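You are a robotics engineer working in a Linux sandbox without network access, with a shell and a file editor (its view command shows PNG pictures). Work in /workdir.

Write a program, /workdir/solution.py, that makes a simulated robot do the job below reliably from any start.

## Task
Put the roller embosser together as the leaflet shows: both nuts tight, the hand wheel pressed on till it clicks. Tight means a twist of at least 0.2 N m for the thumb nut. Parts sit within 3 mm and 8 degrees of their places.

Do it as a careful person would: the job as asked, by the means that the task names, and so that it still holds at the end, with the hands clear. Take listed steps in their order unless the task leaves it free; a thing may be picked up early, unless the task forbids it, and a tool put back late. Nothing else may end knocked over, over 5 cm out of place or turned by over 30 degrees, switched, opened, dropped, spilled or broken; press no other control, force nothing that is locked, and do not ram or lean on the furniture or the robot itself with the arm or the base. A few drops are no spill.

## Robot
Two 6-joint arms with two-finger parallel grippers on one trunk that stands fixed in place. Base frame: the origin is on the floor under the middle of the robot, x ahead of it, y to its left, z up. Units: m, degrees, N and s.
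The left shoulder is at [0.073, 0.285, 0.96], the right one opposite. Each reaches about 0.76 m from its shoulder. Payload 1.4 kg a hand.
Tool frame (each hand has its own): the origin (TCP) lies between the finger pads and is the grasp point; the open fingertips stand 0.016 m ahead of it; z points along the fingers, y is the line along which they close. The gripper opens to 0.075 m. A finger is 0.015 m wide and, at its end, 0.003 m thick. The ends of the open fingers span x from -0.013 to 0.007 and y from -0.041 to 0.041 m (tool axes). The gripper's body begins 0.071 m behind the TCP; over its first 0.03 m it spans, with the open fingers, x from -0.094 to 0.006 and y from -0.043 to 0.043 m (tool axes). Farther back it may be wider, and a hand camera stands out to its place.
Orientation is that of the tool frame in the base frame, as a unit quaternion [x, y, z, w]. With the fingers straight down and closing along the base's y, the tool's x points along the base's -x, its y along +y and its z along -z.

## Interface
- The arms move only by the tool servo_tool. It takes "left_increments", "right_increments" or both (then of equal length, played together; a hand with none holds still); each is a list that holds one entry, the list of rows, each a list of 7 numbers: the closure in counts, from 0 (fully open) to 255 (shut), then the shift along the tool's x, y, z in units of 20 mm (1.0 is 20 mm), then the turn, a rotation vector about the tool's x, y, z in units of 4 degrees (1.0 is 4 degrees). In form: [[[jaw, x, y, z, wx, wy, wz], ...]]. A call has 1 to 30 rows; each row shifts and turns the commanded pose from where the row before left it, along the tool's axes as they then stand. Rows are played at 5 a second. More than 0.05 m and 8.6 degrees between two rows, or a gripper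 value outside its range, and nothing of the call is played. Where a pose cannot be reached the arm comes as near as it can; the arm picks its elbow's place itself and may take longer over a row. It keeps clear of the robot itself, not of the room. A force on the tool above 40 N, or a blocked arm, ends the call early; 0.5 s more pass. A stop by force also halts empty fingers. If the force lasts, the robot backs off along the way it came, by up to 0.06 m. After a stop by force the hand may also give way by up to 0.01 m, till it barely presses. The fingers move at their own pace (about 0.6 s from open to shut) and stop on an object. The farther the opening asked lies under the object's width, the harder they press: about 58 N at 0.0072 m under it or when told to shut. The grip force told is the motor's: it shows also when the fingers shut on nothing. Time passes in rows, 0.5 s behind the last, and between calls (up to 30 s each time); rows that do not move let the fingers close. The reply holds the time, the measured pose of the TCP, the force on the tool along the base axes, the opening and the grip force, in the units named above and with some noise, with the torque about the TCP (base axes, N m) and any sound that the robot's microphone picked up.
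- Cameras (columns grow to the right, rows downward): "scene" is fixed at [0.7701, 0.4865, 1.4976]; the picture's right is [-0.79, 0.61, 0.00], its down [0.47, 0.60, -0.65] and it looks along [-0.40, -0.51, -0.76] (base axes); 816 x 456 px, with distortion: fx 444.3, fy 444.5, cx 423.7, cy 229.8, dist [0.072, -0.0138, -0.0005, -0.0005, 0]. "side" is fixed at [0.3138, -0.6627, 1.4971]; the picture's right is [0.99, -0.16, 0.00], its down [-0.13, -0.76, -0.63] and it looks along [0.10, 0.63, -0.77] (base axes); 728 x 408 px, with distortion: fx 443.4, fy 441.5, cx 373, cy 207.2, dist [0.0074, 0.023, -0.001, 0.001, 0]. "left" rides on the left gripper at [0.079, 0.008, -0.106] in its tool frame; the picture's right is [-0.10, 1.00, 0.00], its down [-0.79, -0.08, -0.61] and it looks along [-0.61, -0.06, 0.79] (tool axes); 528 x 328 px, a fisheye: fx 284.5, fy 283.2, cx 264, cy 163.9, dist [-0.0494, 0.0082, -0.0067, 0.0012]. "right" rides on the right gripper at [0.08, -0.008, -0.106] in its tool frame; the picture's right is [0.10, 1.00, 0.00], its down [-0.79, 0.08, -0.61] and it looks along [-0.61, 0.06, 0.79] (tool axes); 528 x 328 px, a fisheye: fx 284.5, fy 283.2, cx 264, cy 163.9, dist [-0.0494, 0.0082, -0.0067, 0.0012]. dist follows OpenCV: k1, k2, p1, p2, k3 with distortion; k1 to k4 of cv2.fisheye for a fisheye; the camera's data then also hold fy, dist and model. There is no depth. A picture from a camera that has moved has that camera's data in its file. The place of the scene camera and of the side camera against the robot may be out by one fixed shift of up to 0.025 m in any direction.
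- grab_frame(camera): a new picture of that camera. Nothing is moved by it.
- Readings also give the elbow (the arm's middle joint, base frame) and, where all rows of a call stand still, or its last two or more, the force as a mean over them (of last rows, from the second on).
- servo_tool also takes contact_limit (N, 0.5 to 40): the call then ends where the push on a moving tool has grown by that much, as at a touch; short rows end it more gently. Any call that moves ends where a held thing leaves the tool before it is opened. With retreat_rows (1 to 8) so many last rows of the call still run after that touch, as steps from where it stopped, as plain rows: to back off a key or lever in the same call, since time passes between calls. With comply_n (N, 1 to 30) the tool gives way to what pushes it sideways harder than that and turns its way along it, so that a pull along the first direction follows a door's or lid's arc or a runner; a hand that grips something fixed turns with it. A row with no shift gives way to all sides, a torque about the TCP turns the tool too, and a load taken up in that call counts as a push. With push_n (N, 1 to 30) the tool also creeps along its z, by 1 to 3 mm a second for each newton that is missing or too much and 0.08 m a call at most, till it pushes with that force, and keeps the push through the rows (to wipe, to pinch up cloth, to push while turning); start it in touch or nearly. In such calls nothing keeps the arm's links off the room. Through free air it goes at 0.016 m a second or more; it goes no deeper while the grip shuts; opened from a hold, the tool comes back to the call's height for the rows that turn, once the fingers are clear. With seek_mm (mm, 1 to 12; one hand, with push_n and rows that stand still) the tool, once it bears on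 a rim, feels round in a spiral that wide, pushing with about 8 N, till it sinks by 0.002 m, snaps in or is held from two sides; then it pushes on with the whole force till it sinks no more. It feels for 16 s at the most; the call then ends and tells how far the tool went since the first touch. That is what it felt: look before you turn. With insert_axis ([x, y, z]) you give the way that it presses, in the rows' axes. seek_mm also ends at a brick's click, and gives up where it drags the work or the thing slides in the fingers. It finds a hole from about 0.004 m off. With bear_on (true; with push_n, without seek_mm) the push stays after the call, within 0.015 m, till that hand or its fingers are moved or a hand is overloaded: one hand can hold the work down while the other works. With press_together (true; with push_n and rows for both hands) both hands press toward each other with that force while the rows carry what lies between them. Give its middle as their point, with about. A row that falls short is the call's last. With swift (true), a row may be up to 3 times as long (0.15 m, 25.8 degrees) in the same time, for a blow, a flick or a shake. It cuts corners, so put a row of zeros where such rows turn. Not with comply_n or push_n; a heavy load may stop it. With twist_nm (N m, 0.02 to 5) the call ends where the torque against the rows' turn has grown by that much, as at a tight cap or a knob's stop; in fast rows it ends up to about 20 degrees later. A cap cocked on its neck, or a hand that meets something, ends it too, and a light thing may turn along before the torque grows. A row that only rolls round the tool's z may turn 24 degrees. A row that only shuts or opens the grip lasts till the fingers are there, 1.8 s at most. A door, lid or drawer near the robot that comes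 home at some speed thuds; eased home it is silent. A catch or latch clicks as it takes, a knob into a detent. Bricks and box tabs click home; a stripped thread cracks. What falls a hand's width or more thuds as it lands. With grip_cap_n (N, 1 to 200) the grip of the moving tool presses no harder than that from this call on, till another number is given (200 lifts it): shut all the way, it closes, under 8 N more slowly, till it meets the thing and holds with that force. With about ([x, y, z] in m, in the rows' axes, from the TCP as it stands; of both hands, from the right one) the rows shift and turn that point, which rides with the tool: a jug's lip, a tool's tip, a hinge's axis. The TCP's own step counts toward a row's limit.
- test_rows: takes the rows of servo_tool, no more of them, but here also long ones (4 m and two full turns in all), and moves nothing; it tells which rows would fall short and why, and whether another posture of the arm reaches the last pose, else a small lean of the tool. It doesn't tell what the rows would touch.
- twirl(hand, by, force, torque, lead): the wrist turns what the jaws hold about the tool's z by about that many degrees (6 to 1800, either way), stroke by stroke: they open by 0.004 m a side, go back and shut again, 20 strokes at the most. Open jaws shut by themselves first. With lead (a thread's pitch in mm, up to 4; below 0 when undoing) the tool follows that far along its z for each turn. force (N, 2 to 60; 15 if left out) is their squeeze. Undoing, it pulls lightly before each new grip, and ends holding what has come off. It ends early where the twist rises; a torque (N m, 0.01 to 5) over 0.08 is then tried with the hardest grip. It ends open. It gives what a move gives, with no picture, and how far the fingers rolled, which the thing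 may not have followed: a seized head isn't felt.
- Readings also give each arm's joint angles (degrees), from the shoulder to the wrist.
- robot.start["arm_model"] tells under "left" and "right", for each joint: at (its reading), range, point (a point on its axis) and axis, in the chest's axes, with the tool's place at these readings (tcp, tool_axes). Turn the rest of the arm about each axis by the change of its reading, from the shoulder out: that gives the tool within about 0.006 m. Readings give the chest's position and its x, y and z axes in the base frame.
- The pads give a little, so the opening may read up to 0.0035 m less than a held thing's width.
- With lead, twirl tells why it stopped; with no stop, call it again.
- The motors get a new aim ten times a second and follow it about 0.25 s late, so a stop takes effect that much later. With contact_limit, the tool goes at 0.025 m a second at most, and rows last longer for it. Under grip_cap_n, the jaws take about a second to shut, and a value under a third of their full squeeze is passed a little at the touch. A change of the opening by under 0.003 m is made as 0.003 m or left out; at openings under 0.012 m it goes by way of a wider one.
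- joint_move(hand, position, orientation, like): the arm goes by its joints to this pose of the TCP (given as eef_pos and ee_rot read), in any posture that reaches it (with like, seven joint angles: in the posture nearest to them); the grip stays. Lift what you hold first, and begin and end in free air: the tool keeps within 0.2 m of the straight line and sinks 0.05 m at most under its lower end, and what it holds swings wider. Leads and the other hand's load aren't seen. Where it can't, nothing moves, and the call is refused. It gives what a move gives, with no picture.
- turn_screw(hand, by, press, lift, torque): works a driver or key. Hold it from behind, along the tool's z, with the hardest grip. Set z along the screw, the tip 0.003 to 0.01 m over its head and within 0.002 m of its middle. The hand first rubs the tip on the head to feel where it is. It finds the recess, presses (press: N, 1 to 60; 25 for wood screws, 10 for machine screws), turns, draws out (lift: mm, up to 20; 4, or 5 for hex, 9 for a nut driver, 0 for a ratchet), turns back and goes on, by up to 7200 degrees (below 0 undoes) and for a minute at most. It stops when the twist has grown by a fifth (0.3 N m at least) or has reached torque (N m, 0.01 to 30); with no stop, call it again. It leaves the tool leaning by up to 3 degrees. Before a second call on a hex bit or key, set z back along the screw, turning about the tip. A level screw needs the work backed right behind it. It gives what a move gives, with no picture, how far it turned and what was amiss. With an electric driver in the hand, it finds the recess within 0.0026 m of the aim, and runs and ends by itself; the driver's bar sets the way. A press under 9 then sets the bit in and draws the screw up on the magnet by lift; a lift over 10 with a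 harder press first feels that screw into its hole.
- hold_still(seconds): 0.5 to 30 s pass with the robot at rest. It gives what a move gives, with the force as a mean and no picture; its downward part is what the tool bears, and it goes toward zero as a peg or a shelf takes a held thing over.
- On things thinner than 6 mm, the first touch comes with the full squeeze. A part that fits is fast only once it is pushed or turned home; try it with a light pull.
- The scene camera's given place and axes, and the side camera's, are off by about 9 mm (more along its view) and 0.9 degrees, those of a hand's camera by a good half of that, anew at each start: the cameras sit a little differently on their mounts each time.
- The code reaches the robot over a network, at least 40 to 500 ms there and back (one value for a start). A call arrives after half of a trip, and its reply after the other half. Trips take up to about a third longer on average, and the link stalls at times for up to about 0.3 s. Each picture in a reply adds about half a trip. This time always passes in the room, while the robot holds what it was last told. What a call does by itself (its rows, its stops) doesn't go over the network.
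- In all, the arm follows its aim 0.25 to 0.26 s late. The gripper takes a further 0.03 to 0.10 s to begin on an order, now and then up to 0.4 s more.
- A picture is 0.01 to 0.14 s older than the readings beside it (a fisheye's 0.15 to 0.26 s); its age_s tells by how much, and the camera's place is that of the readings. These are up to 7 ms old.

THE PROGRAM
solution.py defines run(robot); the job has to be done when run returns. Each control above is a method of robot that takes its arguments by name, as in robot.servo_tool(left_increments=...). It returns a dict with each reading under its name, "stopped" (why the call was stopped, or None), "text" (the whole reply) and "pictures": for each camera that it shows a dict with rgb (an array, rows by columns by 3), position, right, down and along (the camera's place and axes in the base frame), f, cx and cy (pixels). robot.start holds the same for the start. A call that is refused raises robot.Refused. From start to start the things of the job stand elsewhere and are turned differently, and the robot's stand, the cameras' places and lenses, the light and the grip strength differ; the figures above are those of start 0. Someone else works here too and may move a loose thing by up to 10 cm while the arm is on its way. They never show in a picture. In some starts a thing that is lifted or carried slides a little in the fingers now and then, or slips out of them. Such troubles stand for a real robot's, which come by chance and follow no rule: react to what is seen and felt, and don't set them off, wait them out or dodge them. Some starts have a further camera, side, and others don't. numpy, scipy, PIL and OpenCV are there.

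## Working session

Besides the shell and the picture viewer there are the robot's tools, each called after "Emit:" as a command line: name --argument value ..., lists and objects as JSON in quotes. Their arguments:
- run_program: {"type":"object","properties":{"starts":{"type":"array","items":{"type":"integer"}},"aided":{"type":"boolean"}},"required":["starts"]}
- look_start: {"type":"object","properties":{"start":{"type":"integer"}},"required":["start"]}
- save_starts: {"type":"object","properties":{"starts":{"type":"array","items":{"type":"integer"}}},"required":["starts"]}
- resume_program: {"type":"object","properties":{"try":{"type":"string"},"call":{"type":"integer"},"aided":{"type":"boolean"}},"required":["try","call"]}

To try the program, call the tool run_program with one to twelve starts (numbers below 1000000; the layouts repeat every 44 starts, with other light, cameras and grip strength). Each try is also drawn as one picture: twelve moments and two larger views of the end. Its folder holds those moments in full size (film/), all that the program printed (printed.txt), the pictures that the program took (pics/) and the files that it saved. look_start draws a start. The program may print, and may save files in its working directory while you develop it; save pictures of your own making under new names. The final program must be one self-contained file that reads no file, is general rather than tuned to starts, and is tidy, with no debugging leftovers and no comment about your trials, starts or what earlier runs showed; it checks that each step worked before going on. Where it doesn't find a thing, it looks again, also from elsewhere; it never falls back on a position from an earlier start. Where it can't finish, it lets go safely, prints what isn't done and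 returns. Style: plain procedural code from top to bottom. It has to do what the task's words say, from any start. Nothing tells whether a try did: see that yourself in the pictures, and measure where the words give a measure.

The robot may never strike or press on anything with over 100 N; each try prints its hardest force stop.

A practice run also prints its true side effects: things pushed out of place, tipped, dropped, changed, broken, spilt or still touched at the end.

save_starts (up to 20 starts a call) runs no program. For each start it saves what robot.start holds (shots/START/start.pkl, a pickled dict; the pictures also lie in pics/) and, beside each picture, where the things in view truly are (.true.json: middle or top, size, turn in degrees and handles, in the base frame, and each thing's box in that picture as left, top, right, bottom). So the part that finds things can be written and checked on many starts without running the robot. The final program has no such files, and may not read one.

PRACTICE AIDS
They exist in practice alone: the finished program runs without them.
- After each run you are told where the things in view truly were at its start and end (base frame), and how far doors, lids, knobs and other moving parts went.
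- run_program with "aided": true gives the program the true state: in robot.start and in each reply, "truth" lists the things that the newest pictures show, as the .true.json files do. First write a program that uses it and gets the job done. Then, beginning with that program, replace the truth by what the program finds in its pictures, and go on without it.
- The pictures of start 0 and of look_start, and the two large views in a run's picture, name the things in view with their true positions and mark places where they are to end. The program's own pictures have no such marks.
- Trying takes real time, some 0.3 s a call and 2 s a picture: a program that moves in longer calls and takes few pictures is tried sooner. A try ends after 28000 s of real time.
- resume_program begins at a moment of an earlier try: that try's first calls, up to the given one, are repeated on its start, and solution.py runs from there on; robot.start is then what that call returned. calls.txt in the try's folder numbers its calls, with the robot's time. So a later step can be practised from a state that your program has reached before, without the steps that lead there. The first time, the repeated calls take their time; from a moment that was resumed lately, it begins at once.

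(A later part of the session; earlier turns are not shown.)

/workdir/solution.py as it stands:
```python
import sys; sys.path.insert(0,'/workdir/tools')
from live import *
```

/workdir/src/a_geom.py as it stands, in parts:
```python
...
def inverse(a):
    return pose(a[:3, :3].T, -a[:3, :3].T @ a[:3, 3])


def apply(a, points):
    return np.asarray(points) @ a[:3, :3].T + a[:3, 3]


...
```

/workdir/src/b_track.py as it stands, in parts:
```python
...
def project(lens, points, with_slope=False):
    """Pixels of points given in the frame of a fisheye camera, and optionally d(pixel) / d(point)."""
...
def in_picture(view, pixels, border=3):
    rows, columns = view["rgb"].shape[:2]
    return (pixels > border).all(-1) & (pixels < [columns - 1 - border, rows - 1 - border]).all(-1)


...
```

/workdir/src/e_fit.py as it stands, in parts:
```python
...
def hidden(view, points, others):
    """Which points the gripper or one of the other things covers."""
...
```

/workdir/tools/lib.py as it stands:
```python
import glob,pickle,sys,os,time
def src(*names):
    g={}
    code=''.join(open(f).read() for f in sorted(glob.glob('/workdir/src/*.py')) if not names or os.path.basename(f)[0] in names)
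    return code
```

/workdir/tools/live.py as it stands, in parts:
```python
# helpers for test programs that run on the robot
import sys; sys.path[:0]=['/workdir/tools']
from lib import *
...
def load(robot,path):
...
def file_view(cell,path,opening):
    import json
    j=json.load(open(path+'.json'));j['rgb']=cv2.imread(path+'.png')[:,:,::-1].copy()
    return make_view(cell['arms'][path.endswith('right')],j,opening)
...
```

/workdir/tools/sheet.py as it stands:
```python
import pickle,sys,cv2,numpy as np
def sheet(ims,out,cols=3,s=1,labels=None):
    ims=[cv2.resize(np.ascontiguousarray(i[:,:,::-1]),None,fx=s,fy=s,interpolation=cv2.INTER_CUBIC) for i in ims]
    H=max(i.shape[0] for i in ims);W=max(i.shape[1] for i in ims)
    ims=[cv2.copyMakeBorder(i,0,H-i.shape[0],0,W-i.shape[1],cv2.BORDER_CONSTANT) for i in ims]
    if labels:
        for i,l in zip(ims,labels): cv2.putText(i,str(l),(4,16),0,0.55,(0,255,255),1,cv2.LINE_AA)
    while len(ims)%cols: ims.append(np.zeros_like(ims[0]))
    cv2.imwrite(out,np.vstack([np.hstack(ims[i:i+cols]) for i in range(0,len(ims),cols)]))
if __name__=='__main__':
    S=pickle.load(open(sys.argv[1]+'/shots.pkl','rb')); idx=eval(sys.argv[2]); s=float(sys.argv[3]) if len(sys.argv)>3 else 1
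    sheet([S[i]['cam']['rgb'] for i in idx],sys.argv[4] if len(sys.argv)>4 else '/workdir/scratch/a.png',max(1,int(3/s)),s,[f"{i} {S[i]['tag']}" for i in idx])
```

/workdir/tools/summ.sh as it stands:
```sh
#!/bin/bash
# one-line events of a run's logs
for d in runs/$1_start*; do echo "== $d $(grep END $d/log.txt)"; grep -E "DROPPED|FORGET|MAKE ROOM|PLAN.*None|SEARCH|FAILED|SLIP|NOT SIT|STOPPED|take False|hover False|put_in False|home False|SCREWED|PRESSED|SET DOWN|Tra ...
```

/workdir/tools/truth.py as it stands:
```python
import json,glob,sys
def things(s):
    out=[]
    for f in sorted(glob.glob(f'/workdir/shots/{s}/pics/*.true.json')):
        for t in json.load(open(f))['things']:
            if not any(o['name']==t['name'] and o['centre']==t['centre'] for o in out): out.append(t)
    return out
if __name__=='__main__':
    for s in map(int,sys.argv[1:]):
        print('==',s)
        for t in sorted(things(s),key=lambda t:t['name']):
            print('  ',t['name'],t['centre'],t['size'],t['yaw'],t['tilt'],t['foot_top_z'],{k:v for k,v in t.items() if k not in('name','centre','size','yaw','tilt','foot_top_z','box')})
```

Emit:
run_program --starts '[924,926,929,931,932,933,934,935,936,942,965,966]' --aided true

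```text
start 924: the program ran to its end; ended at 408 s after 230 calls; force stops 0; side effects: none; picture: runs/044_start924/film.png
truly, at the start (base frame, m): embosser frame middle [0.457, -0.013, 0.805], turned -145.0 degrees; half bearing middle [0.38, -0.279, 0.756], turned 3.0 degrees; double bearing middle [0.665, -0.282, 0.76], turned 113.0 degrees; half bearing middle [0.39, -0.342, 0.756], turned -90.0 degrees; spring pad middle [0.359, -0.226, 0.755], turned -160.0 degrees; half bearing middle [0.522, -0.377, 0.756], turned -32.0 degrees; double bearing middle [0.368, -0.414, 0.755], turned -108.0 degrees; half bearing middle [0.456, -0.18, 0.756], turned -90.0 degrees; spring pad middle [0.43, -0.315, 0.755], turned 0.0 degrees; rubber roller middle [0.404, 0.24, 0.764], turned 0.0 degrees; flower roller middle [0.481, 0.25, 0.764], turned -180.0 degrees; top bridge middle [0.637, 0.224, 0.752], turned 78.0 degrees; feed plate middle [0.6, -0.27, 0.762], turned -90.0 degrees; thumb nut middle [0.472, -0.399, 0.745], turned -137.0 degrees; thumb nut middle [0.53, -0.33, 0.754], turned 90.0 degrees; hand wheel middle [0.526, -0.19, 0.773], turned -180.0 degrees
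truly, at the end (base frame, m): embosser frame middle [0.409, -0.019, 0.805], turned 120.0 degrees; half bearing middle [0.354, 0.042, 0.78], turned 120.0 degrees; double bearing middle [0.665, -0.282, 0.76], turned 113.0 degrees; half bearing middle [0.39, -0.342, 0.756], turned -90.0 degrees; spring pad middle [0.359, -0.226, 0.755], turned -160.0 degrees; half bearing middle [0.434, -0.097, 0.78], turned -60.0 degrees; double bearing middle [0.434, -0.097, 0.802], turned -60.0 degrees; half bearing middle [0.456, -0.18, 0.756], turned -90.0 degrees; spring pad middle [0.43, -0.315, 0.755], turned 0.0 degrees; rubber roller middle [0.39, -0.02, 0.787], turned -150.0 degrees; flower roller middle [0.481, 0.25, 0.764], turned 180.0 degrees; top bridge middle [0.637, 0.224, 0.752], turned 78.0 degrees; feed plate middle [0.6, -0.27, 0.762], turned -90.0 degrees; thumb nut middle [0.472, -0.399, 0.745], turned -137.0 degrees; thumb nut middle [0.53, -0.33, 0.754], turned 90.0 degrees; hand wheel middle [0.526, -0.19, 0.773], turned 180.0 degrees
Stopped: no double bearing was found
Not done: double bearing, flower roller, upper half bearing, upper half bearing, spring pad, spring pad, top bridge, thumb nut, thumb nut, feed plate, hand wheel

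start 926: the program ran to its end; ended at 854 s after 481 calls; force stops 0; side effects: none; picture: runs/044_start926/film.png
truly, at the start (base frame, m): embosser frame middle [0.443, -0.007, 0.805], turned -23.0 degrees; half bearing middle [0.467, -0.367, 0.756], turned 104.0 degrees; double bearing middle [0.344, -0.137, 0.764], turned -26.0 degrees; half bearing middle [0.353, -0.334, 0.756], turned -91.0 degrees; spring pad middle [0.411, -0.236, 0.755], turned -180.0 degrees; half bearing middle [0.398, -0.285, 0.756], turned -32.0 degrees; double bearing middle [0.326, -0.408, 0.755], turned -116.0 degrees; half bearing middle [0.421, -0.173, 0.756], turned -91.0 degrees; spring pad middle [0.385, -0.377, 0.753], turned -15.0 degrees; rubber roller middle [0.376, 0.249, 0.764], turned -1.0 degrees; flower roller middle [0.452, 0.257, 0.764], turned 179.0 degrees; top bridge middle [0.579, 0.272, 0.76], turned 73.0 degrees; feed plate middle [0.564, -0.265, 0.762], turned -91.0 degrees; thumb nut middle [0.523, -0.372, 0.754], turned 168.0 degrees; thumb nut middle [0.576, -0.367, 0.754], turned -149.0 degrees; hand wheel middle [0.49, -0.184, 0.773], turned 179.0 degrees
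truly, at the end (base frame, m): embosser frame middle [0.421, 0.012, 0.805], turned 121.0 degrees; half bearing middle [0.449, -0.066, 0.78], turned 121.0 degrees; double bearing middle [0.365, 0.071, 0.802], turned -60.0 degrees; half bearing middle [0.449, -0.066, 0.824], turned -58.0 degrees; spring pad middle [0.449, -0.066, 0.837], turned 122.0 degrees; half bearing middle [0.364, 0.071, 0.78], turned -58.0 degrees; double bearing middle [0.449, -0.066, 0.802], turned -59.0 degrees; half bearing middle [0.365, 0.071, 0.824], turned -60.0 degrees; spring pad middle [0.365, 0.071, 0.837], turned 121.0 degrees; rubber roller middle [0.403, 0.009, 0.786], turned 32.0 degrees; flower roller middle [0.406, 0.003, 0.817], turned 31.0 degrees; top bridge middle [0.406, 0.002, 0.847], turned -59.0 degrees; feed plate middle [0.452, 0.029, 0.802], turned -59.0 degrees; thumb nut middle [0.466, -0.055, 0.855], turned -101.0 degrees; thumb nut middle [0.347, 0.06, 0.855], turned -149.0 degrees; hand wheel middle [0.353, 0.09, 0.786], turned 32.0 degrees

start 929: the program ran to its end; ended at 1002 s after 636 calls; force stops 0; side effects: none; picture: runs/044_start929/film.png
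truly, at the start (base frame, m): embosser frame middle [0.494, 0.091, 0.805], turned -90.0 degrees; half bearing middle [0.347, -0.313, 0.747], turned 43.0 degrees; double bearing middle [0.342, 0.194, 0.764], turned -164.0 degrees; half bearing middle [0.34, -0.242, 0.756], turned -90.0 degrees; spring pad middle [0.421, -0.191, 0.755], turned 180.0 degrees; half bearing middle [0.313, -0.173, 0.756], turned -32.0 degrees; double bearing middle [0.423, -0.305, 0.755], turned -114.0 degrees; half bearing middle [0.406, -0.08, 0.756], turned -90.0 degrees; spring pad middle [0.42, -0.142, 0.755], turned -103.0 degrees; rubber roller middle [0.354, 0.341, 0.764], turned 0.0 degrees; flower roller middle [0.431, 0.35, 0.764], turned -180.0 degrees; top bridge middle [0.562, 0.365, 0.752], turned -173.0 degrees; feed plate middle [0.55, -0.17, 0.762], turned -90.0 degrees; thumb nut middle [0.489, -0.236, 0.754], turned 2.0 degrees; thumb nut middle [0.583, -0.314, 0.745], turned 29.0 degrees; hand wheel middle [0.476, -0.09, 0.773], turned -180.0 degrees
truly, at the end (base frame, m): embosser frame middle [0.397, 0.083, 0.805], turned 122.0 degrees; double bearing middle [0.425, 0.006, 0.802], turned -58.0 degrees; half bearing middle [0.425, 0.006, 0.824], turned -58.0 degrees; spring pad middle [0.339, 0.141, 0.837], turned 122.0 degrees; half bearing middle [0.425, 0.006, 0.78], turned -58.0 degrees; double bearing middle [0.339, 0.142, 0.802], turned -58.0 degrees; half bearing middle [0.339, 0.142, 0.824], turned -58.0 degrees; spring pad middle [0.425, 0.006, 0.837], turned -58.0 degrees; rubber roller middle [0.378, 0.081, 0.786], turned -148.0 degrees; flower roller middle [0.381, 0.075, 0.817], turned 32.0 degrees; top bridge middle [0.382, 0.074, 0.847],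 turned 122.0 degrees; feed plate middle [0.426, 0.101, 0.802], turned -57.0 degrees; thumb nut middle [0.442, 0.017, 0.855], turned 114.0 degrees; thumb nut middle [0.322, 0.13, 0.855], turned -100.0 degrees; hand wheel middle [0.327, 0.161, 0.786], turned -148.0 degrees; burnisher middle [0.335, -0.59, 0.752], turned -86.0 degrees

start 931: the program ran to its end; ended at 866 s after 549 calls; force stops 0; side effects: none; picture: runs/044_start931/film.png
truly, at the start (base frame, m): embosser frame middle [0.394, 0.01, 0.805], turned -6.0 degrees; half bearing middle [0.395, -0.192, 0.756], turned -138.0 degrees; double bearing middle [0.531, 0.011, 0.764], turned -174.0 degrees; half bearing middle [0.337, -0.284, 0.756], turned -91.0 degrees; spring pad middle [0.45, -0.341, 0.75], turned -166.0 degrees; half bearing middle [0.367, -0.365, 0.747], turned -27.0 degrees; double bearing middle [0.382, -0.272, 0.764], turned -91.0 degrees; half bearing middle [0.406, -0.124, 0.756], turned -91.0 degrees; spring pad middle [0.538, -0.319, 0.755], turned -138.0 degrees; rubber roller middle [0.364, 0.298, 0.764], turned -1.0 degrees; flower roller middle [0.44, 0.306, 0.764], turned 179.0 degrees; top bridge middle [0.537, 0.378, 0.76], turned 111.0 degrees; feed plate middle [0.548, -0.217, 0.762], turned -91.0 degrees; thumb nut middle [0.483, -0.241, 0.754], turned -31.0 degrees; thumb nut middle [0.316, -0.231, 0.754], turned 33.0 degrees; hand wheel middle [0.476, -0.135, 0.773], turned 179.0 degrees
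truly, at the end (base frame, m): embosser frame middle [0.419, 0.038, 0.805], turned 119.0 degrees; half bearing middle [0.443, -0.041, 0.78], turned -61.0 degrees; double bearing middle [0.365, 0.1, 0.802], turned -62.0 degrees; half bearing middle [0.443, -0.04, 0.824], turned -61.0 degrees; spring pad middle [0.443, -0.04, 0.837], turned -61.0 degrees; half bearing middle [0.365, 0.1, 0.78], turned -61.0 degrees; double bearing middle [0.443, -0.041, 0.802], turned -61.0 degrees; half bearing middle [0.365, 0.099, 0.824], turned -61.0 degrees; spring pad middle [0.365, 0.099, 0.837], turned -61.0 degrees; rubber roller middle [0.4, 0.037, 0.786], turned -151.0 degrees; flower roller middle [0.404, 0.029, 0.817], turned 29.0 degrees; top bridge middle [0.403, 0.029, 0.847], turned 119.0 degrees; feed plate middle [0.45, 0.055, 0.802], turned -61.0 degrees; thumb nut middle [0.346, 0.089, 0.855], turned -4.0 degrees; thumb nut middle [0.461, -0.03, 0.855], turned 132.0 degrees; hand wheel middle [0.354, 0.119, 0.786], turned 29.0 degrees

start 932: the program ran to its end; ended at 841 s after 489 calls; force stops 0; side effects: none; picture: runs/044_start932/film.png
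truly, at the start (base frame, m): embosser frame middle [0.434, -0.051, 0.805], turned 36.0 degrees; half bearing middle [0.355, -0.282, 0.756], turned 89.0 degrees; double bearing middle [0.282, -0.266, 0.759], turned -83.0 degrees; half bearing middle [0.34, -0.392, 0.756], turned -90.0 degrees; spring pad middle [0.427, -0.449, 0.746], turned -81.0 degrees; half bearing middle [0.441, -0.277, 0.756], turned 78.0 degrees; double bearing middle [0.468, -0.331, 0.764], turned 93.0 degrees; half bearing middle [0.406, -0.23, 0.756], turned -90.0 degrees; spring pad middle [0.558, -0.429, 0.755], turned -168.0 degrees; rubber roller middle [0.354, 0.19, 0.764], turned 0.0 degrees; flower roller middle [0.431, 0.2, 0.764], turned -180.0 degrees; top bridge middle [0.545, 0.275, 0.76], turned 78.0 degrees; feed plate middle [0.55, -0.32, 0.762], turned -90.0 degrees; thumb nut middle [0.423, -0.316, 0.754], turned -179.0 degrees; thumb nut middle [0.513, -0.42, 0.754], turned 62.0 degrees; hand wheel middle [0.476, -0.24, 0.773], turned -180.0 degrees
truly, at the end (base frame, m): embosser frame middle [0.404, -0.043, 0.805], turned 122.0 degrees; half bearing middle [0.432, -0.12, 0.78], turned 122.0 degrees; double bearing middle [0.347, 0.017, 0.802], turned 122.0 degrees; half bearing middle [0.347, 0.016, 0.824], turned -59.0 degrees; spring pad middle [0.347, 0.016, 0.837], turned -58.0 degrees; half bearing middle [0.347, 0.017, 0.78], turned 122.0 degrees; double bearing middle [0.432, -0.12, 0.802], turned 122.0 degrees; half bearing middle [0.432, -0.12, 0.824], turned -58.0 degrees; spring pad middle [0.432, -0.12, 0.837], turned -58.0 degrees; rubber roller middle [0.386, -0.045, 0.786], turned -148.0 degrees; flower roller middle [0.389, -0.051, 0.817],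 turned 32.0 degrees; top bridge middle [0.389, -0.052, 0.847], turned -59.0 degrees; feed plate middle [0.434, -0.024, 0.802], turned -58.0 degrees; thumb nut middle [0.33, 0.005, 0.855], turned -157.0 degrees; thumb nut middle [0.449, -0.109, 0.855], turned 83.0 degrees; hand wheel middle [0.335, 0.035, 0.786], turned 32.0 degrees

start 933: the program ran to its end; ended at 931 s after 523 calls; force stops 0; side effects: none; picture: runs/044_start933/film.png
truly, at the start (base frame, m): embosser frame middle [0.527, -0.049, 0.805], turned 89.0 degrees; half bearing middle [0.618, -0.377, 0.753], turned -13.0 degrees; double bearing middle [0.336, -0.149, 0.755], turned 76.0 degrees; half bearing middle [0.405, -0.329, 0.756], turned -90.0 degrees; spring pad middle [0.442, -0.407, 0.746], turned 140.0 degrees; half bearing middle [0.405, -0.275, 0.756], turned -90.0 degrees; double bearing middle [0.365, -0.396, 0.755], turned -177.0 degrees; half bearing middle [0.472, -0.167, 0.756], turned -90.0 degrees; spring pad middle [0.463, -0.338, 0.755], turned 74.0 degrees; rubber roller middle [0.421, 0.253, 0.764], turned 0.0 degrees; flower roller middle [0.498, 0.263, 0.764], turned 180.0 degrees; top bridge middle [0.647, 0.207, 0.752], turned -84.0 degrees; feed plate middle [0.615, -0.258, 0.762], turned -90.0 degrees; thumb nut middle [0.518, -0.359, 0.754], turned 104.0 degrees; thumb nut middle [0.513, -0.237, 0.754], turned 73.0 degrees; hand wheel middle [0.541, -0.177, 0.773], turned 180.0 degrees
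truly, at the end (base frame, m): embosser frame middle [0.42, -0.002, 0.805], turned 120.0 degrees; half bearing middle [0.365, 0.06, 0.78], turned -60.0 degrees; double bearing middle [0.445, -0.08, 0.802], turned 120.0 degrees; half bearing middle [0.445, -0.08, 0.824], turned -60.0 degrees; spring pad middle [0.366, 0.059, 0.837], turned 119.0 degrees; half bearing middle [0.445, -0.08, 0.78], turned -60.0 degrees; double bearing middle [0.365, 0.06, 0.802], turned -61.0 degrees; half bearing middle [0.365, 0.059, 0.824], turned -61.0 degrees; spring pad middle [0.445, -0.08, 0.837], turned 120.0 degrees; rubber roller middle [0.401, -0.003, 0.786], turned -150.0 degrees; flower roller middle [0.405, -0.01, 0.817], turned 30.0 degrees; top bridge middle [0.405, -0.011, 0.847], turned 119.0 degrees; feed plate middle [0.45, 0.016, 0.802], turned -60.0 degrees; thumb nut middle [0.347, 0.049, 0.855], turned 91.0 degrees; thumb nut middle [0.463, -0.069, 0.855], turned 150.0 degrees; hand wheel middle [0.354, 0.079, 0.786], turned 30.0 degrees

start 934: the program ran to its end; ended at 1315 s after 740 calls; force stops 0; side effects: none; picture: runs/044_start934/film.png
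truly, at the start (base frame, m): embosser frame middle [0.474, 0.07, 0.805], turned -77.0 degrees; half bearing middle [0.527, -0.304, 0.747], turned 133.0 degrees; double bearing middle [0.399, 0.213, 0.764], turned 0.0 degrees; half bearing middle [0.432, -0.23, 0.756], turned -89.0 degrees; spring pad middle [0.413, -0.167, 0.755], turned 32.0 degrees; half bearing middle [0.566, -0.236, 0.756], turned -39.0 degrees; double bearing middle [0.642, -0.268, 0.76], turned -174.0 degrees; half bearing middle [0.496, -0.067, 0.756], turned -89.0 degrees; spring pad middle [0.497, -0.175, 0.755], turned -89.0 degrees; rubber roller middle [0.439, 0.353, 0.764], turned 1.0 degrees; flower roller middle [0.516, 0.363, 0.764], turned -179.0 degrees; top bridge middle [0.696, 0.396, 0.751], turned -178.0 degrees; feed plate middle [0.641, -0.156, 0.762], turned -89.0 degrees; thumb nut middle [0.586, -0.132, 0.754], turned -78.0 degrees; thumb nut middle [0.474, -0.308, 0.745], turned 119.0 degrees; hand wheel middle [0.566, -0.076, 0.773], turned -179.0 degrees
truly, at the end (base frame, m): embosser frame middle [0.432, 0.041, 0.805], turned 121.0 degrees; half bearing middle [0.458, -0.037, 0.78], turned 121.0 degrees; double bearing middle [0.458, -0.037, 0.802], turned 121.0 degrees; half bearing middle [0.376, 0.101, 0.824], turned -59.0 degrees; spring pad middle [0.375, 0.101, 0.837], turned 121.0 degrees; half bearing middle [0.376, 0.101, 0.78], turned -59.0 degrees; double bearing middle [0.376, 0.101, 0.802], turned -59.0 degrees; half bearing middle [0.458, -0.037, 0.824], turned -59.0 degrees; spring pad middle [0.458, -0.037, 0.837], turned -59.0 degrees; rubber roller middle [0.411, 0.041, 0.786], turned 31.0 degrees; flower roller middle [0.416, 0.033, 0.817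], turned 31.0 degrees; top bridge middle [0.417, 0.031, 0.847], turned 121.0 degrees; feed plate middle [0.644, -0.155, 0.762], turned -93.0 degrees; thumb nut middle [0.611, -0.12, 0.754], turned -82.0 degrees; thumb nut middle [0.476, -0.026, 0.855], turned 17.0 degrees; hand wheel middle [0.566, -0.076, 0.773], turned -179.0 degrees
Stopped: the thumb nut can't be taken where it lies
Not done: thumb nut, feed plate, hand wheel

start 935: the program ran to its end; ended at 810 s after 508 calls; force stops 0; side effects: none; picture: runs/044_start935/film.png
truly, at the start (base frame, m): embosser frame middle [0.416, 0.005, 0.805], turned -173.0 degrees; half bearing middle [0.392, -0.294, 0.756], turned 124.0 degrees; double bearing middle [0.289, -0.084, 0.755], turned 2.0 degrees; half bearing middle [0.34, -0.292, 0.756], turned -90.0 degrees; spring pad middle [0.484, -0.364, 0.746], turned -113.0 degrees; half bearing middle [0.356, -0.232, 0.756], turned -78.0 degrees; double bearing middle [0.483, -0.292, 0.764], turned 145.0 degrees; half bearing middle [0.406, -0.13, 0.756], turned -90.0 degrees; spring pad middle [0.485, -0.176, 0.755], turned -118.0 degrees; rubber roller middle [0.354, 0.291, 0.764], turned 0.0 degrees; flower roller middle [0.431, 0.3, 0.764], turned -180.0 degrees; top bridge middle [0.54, 0.331, 0.758], turned -117.0 degrees; feed plate middle [0.55, -0.22, 0.762], turned -90.0 degrees; thumb nut middle [0.344, -0.345, 0.745], turned -162.0 degrees; thumb nut middle [0.417, -0.354, 0.745], turned -72.0 degrees; hand wheel middle [0.476, -0.14, 0.773], turned -180.0 degrees
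truly, at the end (base frame, m): embosser frame middle [0.408, 0.036, 0.805], turned 122.0 degrees; half bearing middle [0.35, 0.094, 0.78], turned 123.0 degrees; double bearing middle [0.35, 0.094, 0.802], turned 122.0 degrees; half bearing middle [0.436, -0.041, 0.824], turned -57.0 degrees; spring pad middle [0.436, -0.042, 0.837], turned -57.0 degrees; half bearing middle [0.436, -0.042, 0.78], turned -58.0 degrees; double bearing middle [0.436, -0.042, 0.802], turned 122.0 degrees; half bearing middle [0.35, 0.094, 0.824], turned -59.0 degrees; spring pad middle [0.35, 0.094, 0.837], turned -58.0 degrees; rubber roller middle [0.389, 0.033, 0.786], turned -147.0 degrees; flower roller middle [0.392, 0.027, 0.817], turned 33.0 degrees; top bridge middle [0.393, 0.026, 0.847], turned 122.0 degrees; feed plate middle [0.437, 0.054, 0.802], turned -57.0 degrees; thumb nut middle [0.332, 0.083, 0.855], turned -43.0 degrees; thumb nut middle [0.453, -0.03, 0.855], turned 79.0 degrees; hand wheel middle [0.338, 0.113, 0.786], turned 32.0 degrees

start 936: the program ran to its end; ended at 939 s after 631 calls; force stops 0; side effects: none; picture: runs/044_start936/film.png
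truly, at the start (base frame, m): embosser frame middle [0.591, 0.02, 0.805], turned -80.0 degrees; half bearing middle [0.521, -0.177, 0.756], turned 15.0 degrees; double bearing middle [0.411, 0.047, 0.764], turned -54.0 degrees; half bearing middle [0.435, -0.269, 0.756], turned -91.0 degrees; spring pad middle [0.465, -0.188, 0.755], turned -120.0 degrees; half bearing middle [0.425, -0.361, 0.747], turned -20.0 degrees; double bearing middle [0.533, -0.243, 0.764], turned -26.0 degrees; half bearing middle [0.504, -0.109, 0.756], turned -91.0 degrees; spring pad middle [0.559, -0.363, 0.746], turned -55.0 degrees; rubber roller middle [0.459, 0.313, 0.764], turned -1.0 degrees; flower roller middle [0.536, 0.321, 0.764], turned 179.0 degrees; top bridge middle [0.647, 0.291, 0.758], turned -128.0 degrees; feed plate middle [0.646, -0.201, 0.762], turned -91.0 degrees; thumb nut middle [0.593, -0.184, 0.754], turned 174.0 degrees; thumb nut middle [0.494, -0.353, 0.745], turned 127.0 degrees; hand wheel middle [0.573, -0.12, 0.773], turned 179.0 degrees
truly, at the end (base frame, m): embosser frame middle [0.459, 0.058, 0.805], turned 123.0 degrees; half bearing middle [0.489, -0.018, 0.78], turned 123.0 degrees; double bearing middle [0.489, -0.018, 0.802], turned -57.0 degrees; half bearing middle [0.489, -0.018, 0.824], turned -57.0 degrees; spring pad middle [0.4, 0.116, 0.837], turned -57.0 degrees; half bearing middle [0.4, 0.116, 0.78], turned -57.0 degrees; double bearing middle [0.4, 0.116, 0.802], turned -57.0 degrees; half bearing middle [0.401, 0.115, 0.824], turned -57.0 degrees; spring pad middle [0.489, -0.018, 0.837], turned -57.0 degrees; rubber roller middle [0.441, 0.056, 0.786], turned -146.0 degrees; flower roller middle [0.445, 0.049, 0.817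], turned 33.0 degrees; top bridge middle [0.444, 0.048, 0.847], turned 123.0 degrees; feed plate middle [0.488, 0.077, 0.802], turned -57.0 degrees; thumb nut middle [0.383, 0.104, 0.855], turned -161.0 degrees; thumb nut middle [0.506, -0.007, 0.855], turned -134.0 degrees; hand wheel middle [0.388, 0.135, 0.786], turned 33.0 degrees

start 942: the program ran to its end; ended at 258 s after 139 calls; force stops 0; side effects: none; picture: runs/044_start942/film.png
truly, at the start (base frame, m): embosser frame middle [0.354, 0.09, 0.805], turned -79.0 degrees; half bearing middle [0.348, -0.264, 0.754], turned 130.0 degrees; double bearing middle [0.286, 0.217, 0.764], turned -90.0 degrees; half bearing middle [0.306, -0.223, 0.756], turned -88.0 degrees; spring pad middle [0.393, -0.235, 0.755], turned -157.0 degrees; half bearing middle [0.304, -0.169, 0.756], turned -88.0 degrees; double bearing middle [0.498, -0.307, 0.755], turned 65.0 degrees; half bearing middle [0.366, -0.058, 0.756], turned -88.0 degrees; spring pad middle [0.374, -0.182, 0.755], turned -99.0 degrees; rubber roller middle [0.297, 0.36, 0.764], turned 2.0 degrees; flower roller middle [0.373, 0.373, 0.764], turned -178.0 degrees; top bridge middle [0.464, 0.419, 0.758], turned 83.0 degrees; feed plate middle [0.513, -0.142, 0.762], turned -88.0 degrees; thumb nut middle [0.39, -0.136, 0.754], turned -55.0 degrees; thumb nut middle [0.45, -0.152, 0.754], turned -39.0 degrees; hand wheel middle [0.436, -0.065, 0.773], turned -178.0 degrees
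truly, at the end (base frame, m): embosser frame middle [0.399, 0.103, 0.805], turned -101.0 degrees; half bearing middle [0.348, -0.264, 0.754], turned 130.0 degrees; double bearing middle [0.286, 0.217, 0.764], turned -90.0 degrees; half bearing middle [0.306, -0.223, 0.756], turned -88.0 degrees; spring pad middle [0.393, -0.235, 0.755], turned -157.0 degrees; half bearing middle [0.304, -0.169, 0.756], turned -88.0 degrees; double bearing middle [0.498, -0.307, 0.755], turned 65.0 degrees; half bearing middle [0.366, -0.058, 0.756], turned -88.0 degrees; spring pad middle [0.374, -0.182, 0.755], turned -99.0 degrees; rubber roller middle [0.297, 0.36, 0.764], turned 2.0 degrees; flower roller middle [0.373, 0.373, 0.764], turned -178.0 degrees; top bridge middle [0.464, 0.419, 0.758], turned 83.0 degrees; feed plate middle [0.513, -0.142, 0.762], turned -88.0 degrees; thumb nut middle [0.39, -0.136, 0.754], turned -55.0 degrees; thumb nut middle [0.45, -0.152, 0.754], turned -39.0 degrees; hand wheel middle [0.436, -0.065, 0.773], turned -178.0 degrees
Stopped: the frame was not found
Not done: lower half bearing, lower half bearing, rubber roller, double bearing, double bearing, flower roller, upper half bearing, upper half bearing, spring pad, spring pad, top bridge, thumb nut, thumb nut, feed plate, hand wheel

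start 965: the program ran to its end; ended at 971 s after 588 calls; force stops 0; side effects: none; picture: runs/044_start965/film.png
truly, at the start (base frame, m): embosser frame middle [0.381, 0.056, 0.805], turned 151.0 degrees; half bearing middle [0.391, -0.202, 0.756], turned -6.0 degrees; double bearing middle [0.227, -0.125, 0.755], turned 14.0 degrees; half bearing middle [0.29, -0.242, 0.756], turned -90.0 degrees; spring pad middle [0.356, -0.306, 0.746], turned 151.0 degrees; half bearing middle [0.274, -0.294, 0.749], turned 175.0 degrees; double bearing middle [0.446, -0.309, 0.755], turned 173.0 degrees; half bearing middle [0.356, -0.08, 0.756], turned -90.0 degrees; spring pad middle [0.337, -0.212, 0.755], turned 5.0 degrees; rubber roller middle [0.304, 0.34, 0.764], turned 0.0 degrees; flower roller middle [0.381, 0.35, 0.764], turned 180.0 degrees; top bridge middle [0.547, 0.265, 0.752], turned 95.0 degrees; feed plate middle [0.5, -0.17, 0.762], turned -90.0 degrees; thumb nut middle [0.286, -0.182, 0.754], turned 107.0 degrees; thumb nut middle [0.34, -0.154, 0.754], turned -154.0 degrees; hand wheel middle [0.426, -0.09, 0.773], turned 180.0 degrees
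truly, at the end (base frame, m): embosser frame middle [0.418, 0.069, 0.805], turned 122.0 degrees; half bearing middle [0.446, -0.008, 0.78], turned -58.0 degrees; double bearing middle [0.446, -0.008, 0.802], turned -58.0 degrees; half bearing middle [0.361, 0.128, 0.824], turned 120.0 degrees; spring pad middle [0.445, -0.008, 0.837], turned 122.0 degrees; half bearing middle [0.36, 0.128, 0.78], turned 121.0 degrees; double bearing middle [0.361, 0.128, 0.802], turned 121.0 degrees; half bearing middle [0.446, -0.008, 0.824], turned -58.0 degrees; spring pad middle [0.361, 0.128, 0.837], turned -58.0 degrees; rubber roller middle [0.399, 0.067, 0.786], turned -148.0 degrees; flower roller middle [0.404, 0.059, 0.817], turned 32.0 degrees; top bridge middle [0.403, 0.059, 0.847], turned 122.0 degrees; feed plate middle [0.447, 0.088, 0.802], turned -58.0 degrees; thumb nut middle [0.463, 0.003, 0.855], turned -19.0 degrees; thumb nut middle [0.343, 0.117, 0.855], turned -39.0 degrees; hand wheel middle [0.349, 0.147, 0.786], turned -148.0 degrees

start 966: the program ran to its end; ended at 900 s after 517 calls; force stops 0; side effects: none; picture: runs/044_start966/film.png
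truly, at the start (base frame, m): embosser frame middle [0.443, 0.076, 0.805], turned -62.0 degrees; half bearing middle [0.282, -0.223, 0.756], turned -175.0 degrees; double bearing middle [0.435, -0.099, 0.764], turned -81.0 degrees; half bearing middle [0.29, -0.292, 0.756], turned -90.0 degrees; spring pad middle [0.334, -0.239, 0.755], turned 13.0 degrees; half bearing middle [0.426, -0.338, 0.753], turned -53.0 degrees; double bearing middle [0.483, -0.367, 0.749], turned -72.0 degrees; half bearing middle [0.356, -0.13, 0.756], turned -90.0 degrees; spring pad middle [0.376, -0.345, 0.746], turned 111.0 degrees; rubber roller middle [0.304, 0.29, 0.764], turned 0.0 degrees; flower roller middle [0.381, 0.3, 0.764], turned -180.0 degrees; top bridge middle [0.529, 0.346, 0.752], turned 98.0 degrees; feed plate middle [0.5, -0.22, 0.762], turned -90.0 degrees; thumb nut middle [0.414, -0.278, 0.754], turned 163.0 degrees; thumb nut middle [0.27, -0.337, 0.751], turned -151.0 degrees; hand wheel middle [0.426, -0.14, 0.773], turned -180.0 degrees
truly, at the end (base frame, m): embosser frame middle [0.402, 0.049, 0.805], turned 124.0 degrees; half bearing middle [0.432, -0.028, 0.78], turned 124.0 degrees; double bearing middle [0.432, -0.028, 0.802], turned -56.0 degrees; half bearing middle [0.343, 0.106, 0.824], turned -57.0 degrees; spring pad middle [0.432, -0.028, 0.837], turned 124.0 degrees; half bearing middle [0.342, 0.106, 0.78], turned -56.0 degrees; double bearing middle [0.343, 0.106, 0.802], turned -57.0 degrees; half bearing middle [0.432, -0.028, 0.824], turned -56.0 degrees; spring pad middle [0.343, 0.105, 0.837], turned 123.0 degrees; rubber roller middle [0.383, 0.046, 0.786], turned -146.0 degrees; flower roller middle [0.387, 0.039, 0.817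], turned 34.0 degrees; top bridge middle [0.388, 0.04, 0.847], turned 124.0 degrees; feed plate middle [0.431, 0.068, 0.802], turned -56.0 degrees; thumb nut middle [0.449, -0.016, 0.855], turned -83.0 degrees; thumb nut middle [0.325, 0.094, 0.855], turned -27.0 degrees; hand wheel middle [0.33, 0.124, 0.786], turned 34.0 degrees
```

```bash
cd /workdir; cp scratch/solution_043.py solution.py; tools/summ.sh 044 125 | grep -v "PRESSED True\|SCREWED True\|heard\|NOTE" | awk '{print}' | head -120
```

```text
== runs/044_start924 [230] END t=408 cpu 55
[26] SURVEY t=57 fra58 bri60 rub39 flo51 fee66 whe69 pad52 pad56 hal54 hal51 hal51 hal55 dou54 nut84 nut76 missing ['double']
[137] SEARCH double None t=230
[159] FORGET pad [ 428.44 -319.28  753.22]
[159] FORGET nut [ 469.8  -403.27  743.58]
[229] SEARCHED double 1 t=404 [(array([ 470., -403.,  743.]), 0)] true [(array([ 665., -282.,  760.]), 23), (array([434., -97
== runs/044_start926 [481] END t=853 cpu 44
== runs/044_start929 [636] END t=1002 cpu 77
[30] SURVEY t=56 fra52 bri62 rub39 flo41 fee66 whe63 pad49 pad52 hal51 hal44 hal49 hal55 dou49 dou45 nut79 missing ['nut']
[37] SET DOWN
[182] DOES NOT SIT
[211] DOES NOT SIT
[428] SEARCH nut None t=646
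[454] SEARCHED nut 0 t=682 [(array([446., 328., 761.]), 79)] true [(array([443.,  17., 855.]), 0), (array([ 583., -314.,  745
[462] take False w 40.0 False
[464] hover False 0.59 [-2.08  4.93 -0.4  -0.4   7.41  0.46] match 0.54 beyond [ 0.66  0.48 -0.1   0.09  0.05  0.17]
[464] FORGET nut [444.66 333.65 760.47]
[464] SEARCH nut [0.44 0.33 0.75] t=710
[489] SEARCHED nut 0 t=740 [(array([ 583., -313.,  743.]), 0)] true []
== runs/044_start931 [549] END t=866 cpu 47
[33] SET DOWN
[301]   home False [-0.6   0.45  5.45]
[351] SCREWED False 1.4 t=503
[357] DOES NOT SIT
== runs/044_start932 [489] END t=841 cpu 45
[477] PRESSED False t=819
== runs/044_start933 [523] END t=930 cpu 49
[234] DOES NOT SIT
[304] SET DOWN
== runs/044_start934 [740] END t=1315 cpu 256
[32] SET DOWN
[396] SCREWED False 3.0 t=632
[402] DOES NOT SIT
[456] take False w 45.4 False
[458] hover False 0.14 [ 15.25  12.07   8.3  -63.59 -63.71  -1.89] match 0.54 beyond [-6.38 -1.13 -3.64 -0.39  1.04  0.16]
[458] FORGET nut [ 600.86 -121.59  760.18]
[458] SEARCH nut [ 0.6  -0.12  0.75] t=755
[484] SEARCHED nut 0 t=795 [(array([366., 136., 751.]), 90)] true [(array([ 611., -120.,  754.]), 0)]
[484] PLAN nut t=795 cpu 24.0 None
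[484] FORGET nut [365.6  136.02 751.19]
[484] SEARCH nut [0.37 0.14 0.75] t=795
[588] SEARCHED nut 1 t=997 [(array([477., -28., 853.]), 0)] true []
[588] SEARCH nut None t=997
[609] SEARCHED nut 0 t=1028 [(array([366., 134., 751.]), 90)] true [(array([ 611., -120.,  754.]), 0), (array([476., -26., 85
[609] PLAN nut t=1028 cpu 25.2 None
[609] MAKE ROOM
[609] PLAN nut t=1028 cpu 24.7 None
[609] FORGET nut [365.97 133.67 751.21]
[609] SEARCH nut [0.37 0.13 0.75] t=1028
[717] SEARCHED nut 1 t=1250 [(array([477., -28., 853.]), 0)] true []
[717] SEARCH nut None t=1250
[739] SEARCHED nut 0 t=1283 [(array([366., 133., 751.]), 90)] true [(array([ 611., -120.,  754.]), 0), (array([476., -26., 85
[739] PLAN nut t=1283 cpu 24.6 None
[739] PLAN nut t=1283 cpu 23.8 None
[739] MAKE ROOM
[739] PLAN nut t=1283 cpu 24.3 None
== runs/044_start935 [508] END t=810 cpu 47
[246] hover False 0.03 [ -4.29  13.75   2.87  88.04 -21.77  21.69] match 0.71 beyond [-1.11  0.71 -0.53  0.07  0.27  0.03]
[246] FORGET pad [ 481.52 -160.75  756.59]
[246] SEARCH pad [ 0.48 -0.16  0.75] t=352
[250] SEARCHED pad 0 t=358 [(array([ 433., -200.,  753.]), 0)] true [(array([436., -42., 837.]), 0), (array([ 431., -201.,  7
== runs/044_start936 [631] END t=939 cpu 53
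[31] SET DOWN
[246] DOES NOT SIT
[532] SET DOWN
[549] SET DOWN
== runs/044_start942 [139] END t=257 cpu 82
[31] STOPPED servo_tool stopped in row 21 (left hand): the held thing left the tool; the commanded pose is now the measured o
[36] SEARCH frame [0.42 0.11 0.75] t=70
[138] SEARCHED frame 1 t=252 [(array([ 390., -136.,  752.]), 0)] true [(array([399., 103., 805.]), 0)]
== runs/044_start965 [588] END t=971 cpu 59
[69] SET DOWN
[482]   home False [-1.29 -3.17  4.84]
[540] put_in False
[540] SET DOWN
== runs/044_start966 [517] END t=900 cpu 49
[163] SET DOWN
[289] SET DOWN
```

```bash
cd /workdir; grep -v ' lag ' runs/044_start942/log.txt | cut -c1-170 | head -40; ls runs/044_start942 | head -30
```

```text
[24] SURVEY t=30 fra53 bri61 rub34 flo49 fee63 whe59 pad43 pad48 hal47 hal47 hal46 hal49 dou45 dou45 nut74 nut75 missing []
[24] SAVED surveyed
[27] look F0.50 [ 0.77  0.01 -0.07]
[27] DRAG left 45 0.012 [  60.36   18.36   -0.     -0.      0.   -158.38]
[31] STOPPED servo_tool stopped in row 21 (left hand): the held thing left the tool; the commanded pose is now the measured one
[34] dragged, short by [  -1.8     2.56   -0.      0.1     0.   -120.75]
[36] fit_frame False [0. 0. 0. 0. 0. 0.]
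[36] SEARCH frame [0.42 0.11 0.75] t=70
[36] SAVED search36
[138] SEARCHED frame 1 t=252 [(array([ 390., -136.,  752.]), 0)] true [(array([399., 103., 805.]), 0)]
[139] END t=257 cpu 82
027_look.jpg
027_look.view
036_frame.jpg
calls.txt
film
film.png
log.txt
moves.txt
pics
printed.txt
search36.pkl
solution.py
surveyed.pkl
```

```bash
cd /workdir; cat scratch/mont.py; ls runs/044_start942/pics | grep png | tr '\n' ' '; grep -n "lag" runs/044_start942/log.txt | cut -c1-170; python scratch/mont.py 2 runs/044_start942/027_look.jpg runs/044_start942/036_frame.jpg
```

```text
import sys,cv2,numpy as np
fs=sys.argv[2:];c=int(sys.argv[1])
ims=[cv2.imread(f) for f in fs];h,w=ims[0].shape[:2];s=1600/c/w
ims=[cv2.resize(i,(int(w*s),int(h*s)),interpolation=cv2.INTER_AREA) for i in ims]
while len(ims)%c: ims.append(ims[0]*0)
cv2.imwrite('/workdir/scratch/v.png',np.vstack([np.hstack(ims[k:k+c]) for k in range(0,len(ims),c)]))
000_left.png 000_right.png 000_scene.png 000_side.png 002_left.png 003_right.png 006_left.png 008_left.png 010_left.png 013_left.png 017_right.png 019_right.png 021_right.png 024_right.png 026_right.png 028_right.png 032_left.png 044_left.png 046_left.png 048_left.png 051_left.png 053_left.png 055_left.png 058_left.png 062_right.png 064_right.png 066_right.png 069_right.png 071_right.png 073_right.png 077_left.png 079_left.png 082_left.png 084_left.png 087_left.png 089_left.png 092_left.png 094_left.png 096_left.png 098_left.png 102_right.png 104_right.png 107_right.png 109_right.png 111_right.png 113_right.png 117_left.png 119_left.png 121_left.png 124_left.png 126_left.png 128_left.png 131_left.png 133_left.png 135_left.png 137_left.png 141_right.png 143_right.png 145_right.png 147_right.png 150_right.png 152_right.png 156_left.png 158_left.png 160_left.png 162_left.png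 5:[28]        lag [-0.02 -0.19  0.93 -0.47  0.02  0.16] F [0.6, -1.3, 1.0] T [0.0, 0.06, 0.01] w 0.0343 
6:[29]        lag [-0.16 -0.71  1.65 -0.24 -0.2   0.32] F [-0.1, -0.4, 0.3] T [0.0, 0.07, 0.02] w 0.0343 
7:[30]        lag [-1.46 -0.01  0.65 -0.27  0.27  0.1 ] F [-1.45, 0.64, 0.43] T [-0.19, -0.16, 0.1] w 0.0121 
9:[31]        lag [0. 0. 0. 0. 0. 0.] F [0.1, -0.2, -0.2] T [0.02, 0.01, -0.04] w 0.0 stopped in row 21 (left hand): the held thing left the tool; the commanded pose is n
10:[32]        lag [ 0.79 -0.1   2.21  0.02 -0.19 -0.04] F [-6.7, 2.8, 0.1] T [-0.06, -0.04, -0.04] w 0.0 
11:[33]        lag [-0.31  0.2  -0.19  0.02 -0.19 -0.04] F [1.73, -0.34, 0.17] T [-0.02, 0.02, -0.02] w 0.0339 
12:[34]        lag [-1.17 -0.13 -4.29  0.18  0.45 -0.05] F [-2.1, 0.9, -1.0] T [-0.05, -0.03, 0.01] w 0.0339 
```

View /workdir/scratch/v.png

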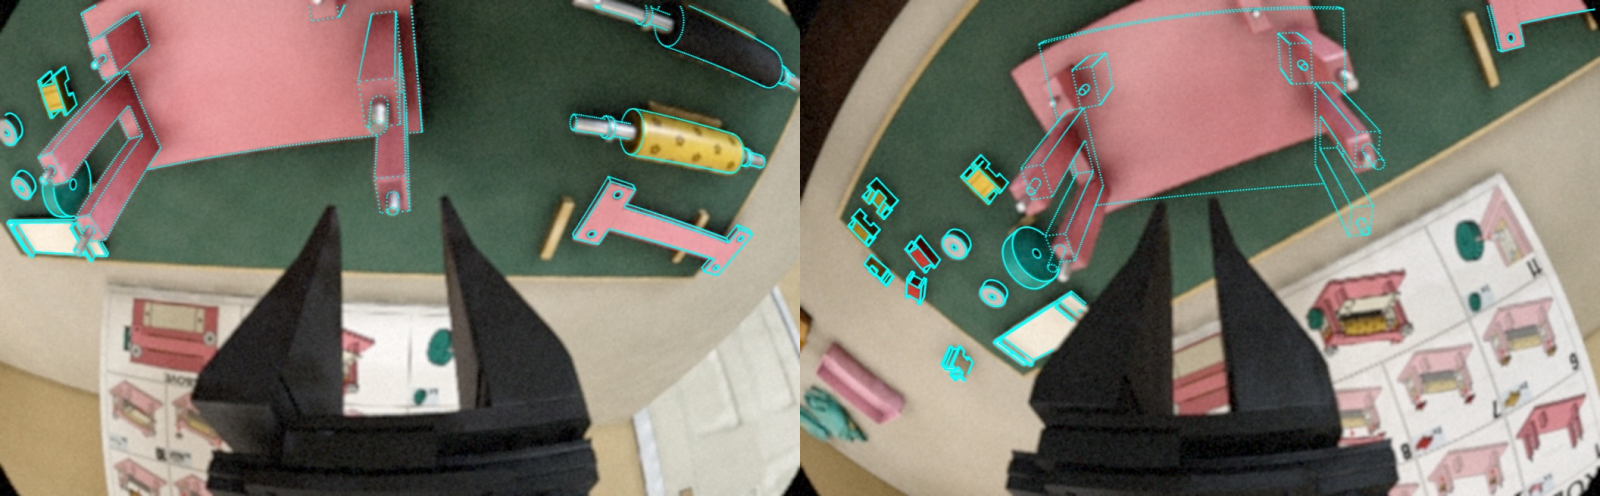

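```bash
cd /workdir; cat tools/off.py | head -50; cat > scratch/s1.py <<'EOF'
# crops of a run's pictures round a true place. usage: s1.py RUN pkl x y z from to [n]
import sys,glob,os; sys.path[:0]=['/workdir/tools']
from live import *
run,pk=sys.argv[1:3];P=np.array(sys.argv[3:6],float);a,b=map(int,sys.argv[6:8]);N=int(sys.argv[8]) if len(sys.argv)>8 else 12
cell=load(None,f'runs/{run}/{pk}.pkl');out=[]
for f in sorted(glob.glob(f'runs/{run}/pics/*.png')):
    n=os.path.basename(f)[:-4]
    if n.endswith(('left','right')) and a<=int(n.split('_')[0])<=b:
        v=file_view(cell,f[:-4],.014);l=apply(inverse(v['camera']),P[None]);u=project(v['lens'],l)
        if in_picture(v,u,10)[0] and not hidden(v,P[None],[])[0]:
            im=cv2.getRectSubPix(cv2.resize((255*(v['rgb']/255)**.7).astype(np.uint8),None,fx=4,fy=4,interpolation=cv2.INTER_CUBIC),(400,400),tuple(map(float,u[0]*4)))
            cv2.putText(im,'%s %.2f'%(n,np.linalg.norm(l)),(5,20),0,.7,(255,0,255),2);out.append((np.linalg.norm(l),im))
out=[o[1] for o in sorted(out,key=lambda o:o[0])[:N]]
while len(out)%4: out.append(out[0]*0)
cv2.imwrite('scratch/v.png',np.vstack([np.hstack(out[k:k+4]) for k in range(0,len(out),4)])[:,:,::-1])
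EOF
python scratch/s1.py 044_start924 search137 .665 -.282 .76 0 999 8
```

```text
# offline helpers
import sys; sys.path[:0]=['/workdir/tools']
from lib import *
exec(src())
from sheet import sheet
from truth import things as truth_of
np.set_printoptions(suppress=True,precision=2,linewidth=200)
U=np.array([1000]*3+[57.3]*3)
NAME={'embosser frame':'frame','half bearing':'half','double bearing':'double','spring pad':'pad','rubber roller':'rubber','flower roller':'flower','top bridge':'bridge','feed plate':'feed','thumb nut':'nut','hand wheel':'wheel'}
def drawn(view,things,others=None,s=2,g=0.7):
    im=cv2.resize((255*(view['rgb']/255)**g).astype(np.uint8),None,fx=s,fy=s,interpolation=cv2.INTER_CUBIC)
    for t in things:
        e=edges_of(view,t,*visible_outline(view,t,things if others is None else others))
        for u in e['pixels']: cv2.circle(im,(int(((u[0]+.5)*s-.5)*16),int(((u[1]+.5)*s-.5)*16)),8,(0,255,255),-1,cv2.LINE_AA,4)
    return im
def load_survey(path):
    R,A,T=pickle.load(open(path,'rb'))
    for a in A: a.update(error=usual_error(a),mount=a['given mount'],held=None,beyond=np.zeros(6));a['error weights']=first_error_weights(a)
    V=[]
    for r in R:
        v=dict(r,arm=A[r['hand']=='right'],**edge_images(r['rgb']));v['camera']=expected_camera(v);V.append(v)
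    return {'arms':A,'things':[],'fixed':[]},V
def report(cell,s,T=None):
    T=T or truth_of(s);mat=cell['mat'];T0=truth_of(s%44)
    w=[t for t in T0 if t['name']=='hand wheel'][0];M=shift(*w['centre'])@turn(Z,w['yaw']+180)@shift(-.026,.19,-.024);C=M@inverse(mat['pose']);out=[]
    for kind,n in COUNTS.items():
        F=[f for f in cell['things'] if f['kind']==kind];o=kind[:3]
        for f in F:
            c=apply(C@f['pose'],{'frame':(0,0,.056),'rubber':(.0095,0,0)}.get(kind,(0,0,0)))
            t=min((t for t in T if NAME.get(t['name'])==kind),key=lambda t:np.linalg.norm(c-t['centre']));d=np.linalg.norm(c-t['centre'])*1000
            tilt=angle_between(f['pose'][:3,2],Z);dt=abs(tilt-t['tilt'])
            if kind in('rubber','flower','wheel'): dt=0
            if kind=='frame': dt=abs((heading(f['pose'][:3,0])-t['yaw']+180)%360-180)
            if kind in('double','pad','nut'): dt=min(dt,abs(180-tilt-t['tilt']))
            o+=f" {f['support']*100:.0f}"+(f"!!({d:.0f},{tilt:.0f}|{t['tilt']})" if d>4 or dt>8 else '')
        if len(F)<n: o+=' !!MISSING'
        out.append(o)
    return f"mat {mat['support']:.2f} {gap(M,mat['pose'])[:3]*1000} "+' '.join(out)
def truth_cell(s):
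    """a cell with true poses and nominal arms"""
    T=truth_of(s);w=[t for t in T if t['name']=='hand wheel'][0];M=shift(*w['centre'])@turn(Z,w['yaw']+180)@shift(-.026,.19,-.024)
    st=pickle.load(open(f'/workdir/shots/{s}/start.pkl','rb'))
    cell=make_cell(type('R',(),{'start':st}))
    cell['mat']=make_thing('mat',M);cell.update(ground=make_thing("ground",M),rests=make_thing("rests",M),rim=make_thing("rim",M),leaflet=make_thing("leaflet",M@LEAFLET_ON_MAT))
    for t in T:
        k=NAME.get(t['name'])
        if not k: continue
        R=turn(Z,t['yaw']);c=np.array(t['centre'])
        if k in('rubber','flower','wheel'): R=pose(M[:3,:3])@turn(Z,-90)
        elif t['tilt']==180: R=R@turn(X,180)
```

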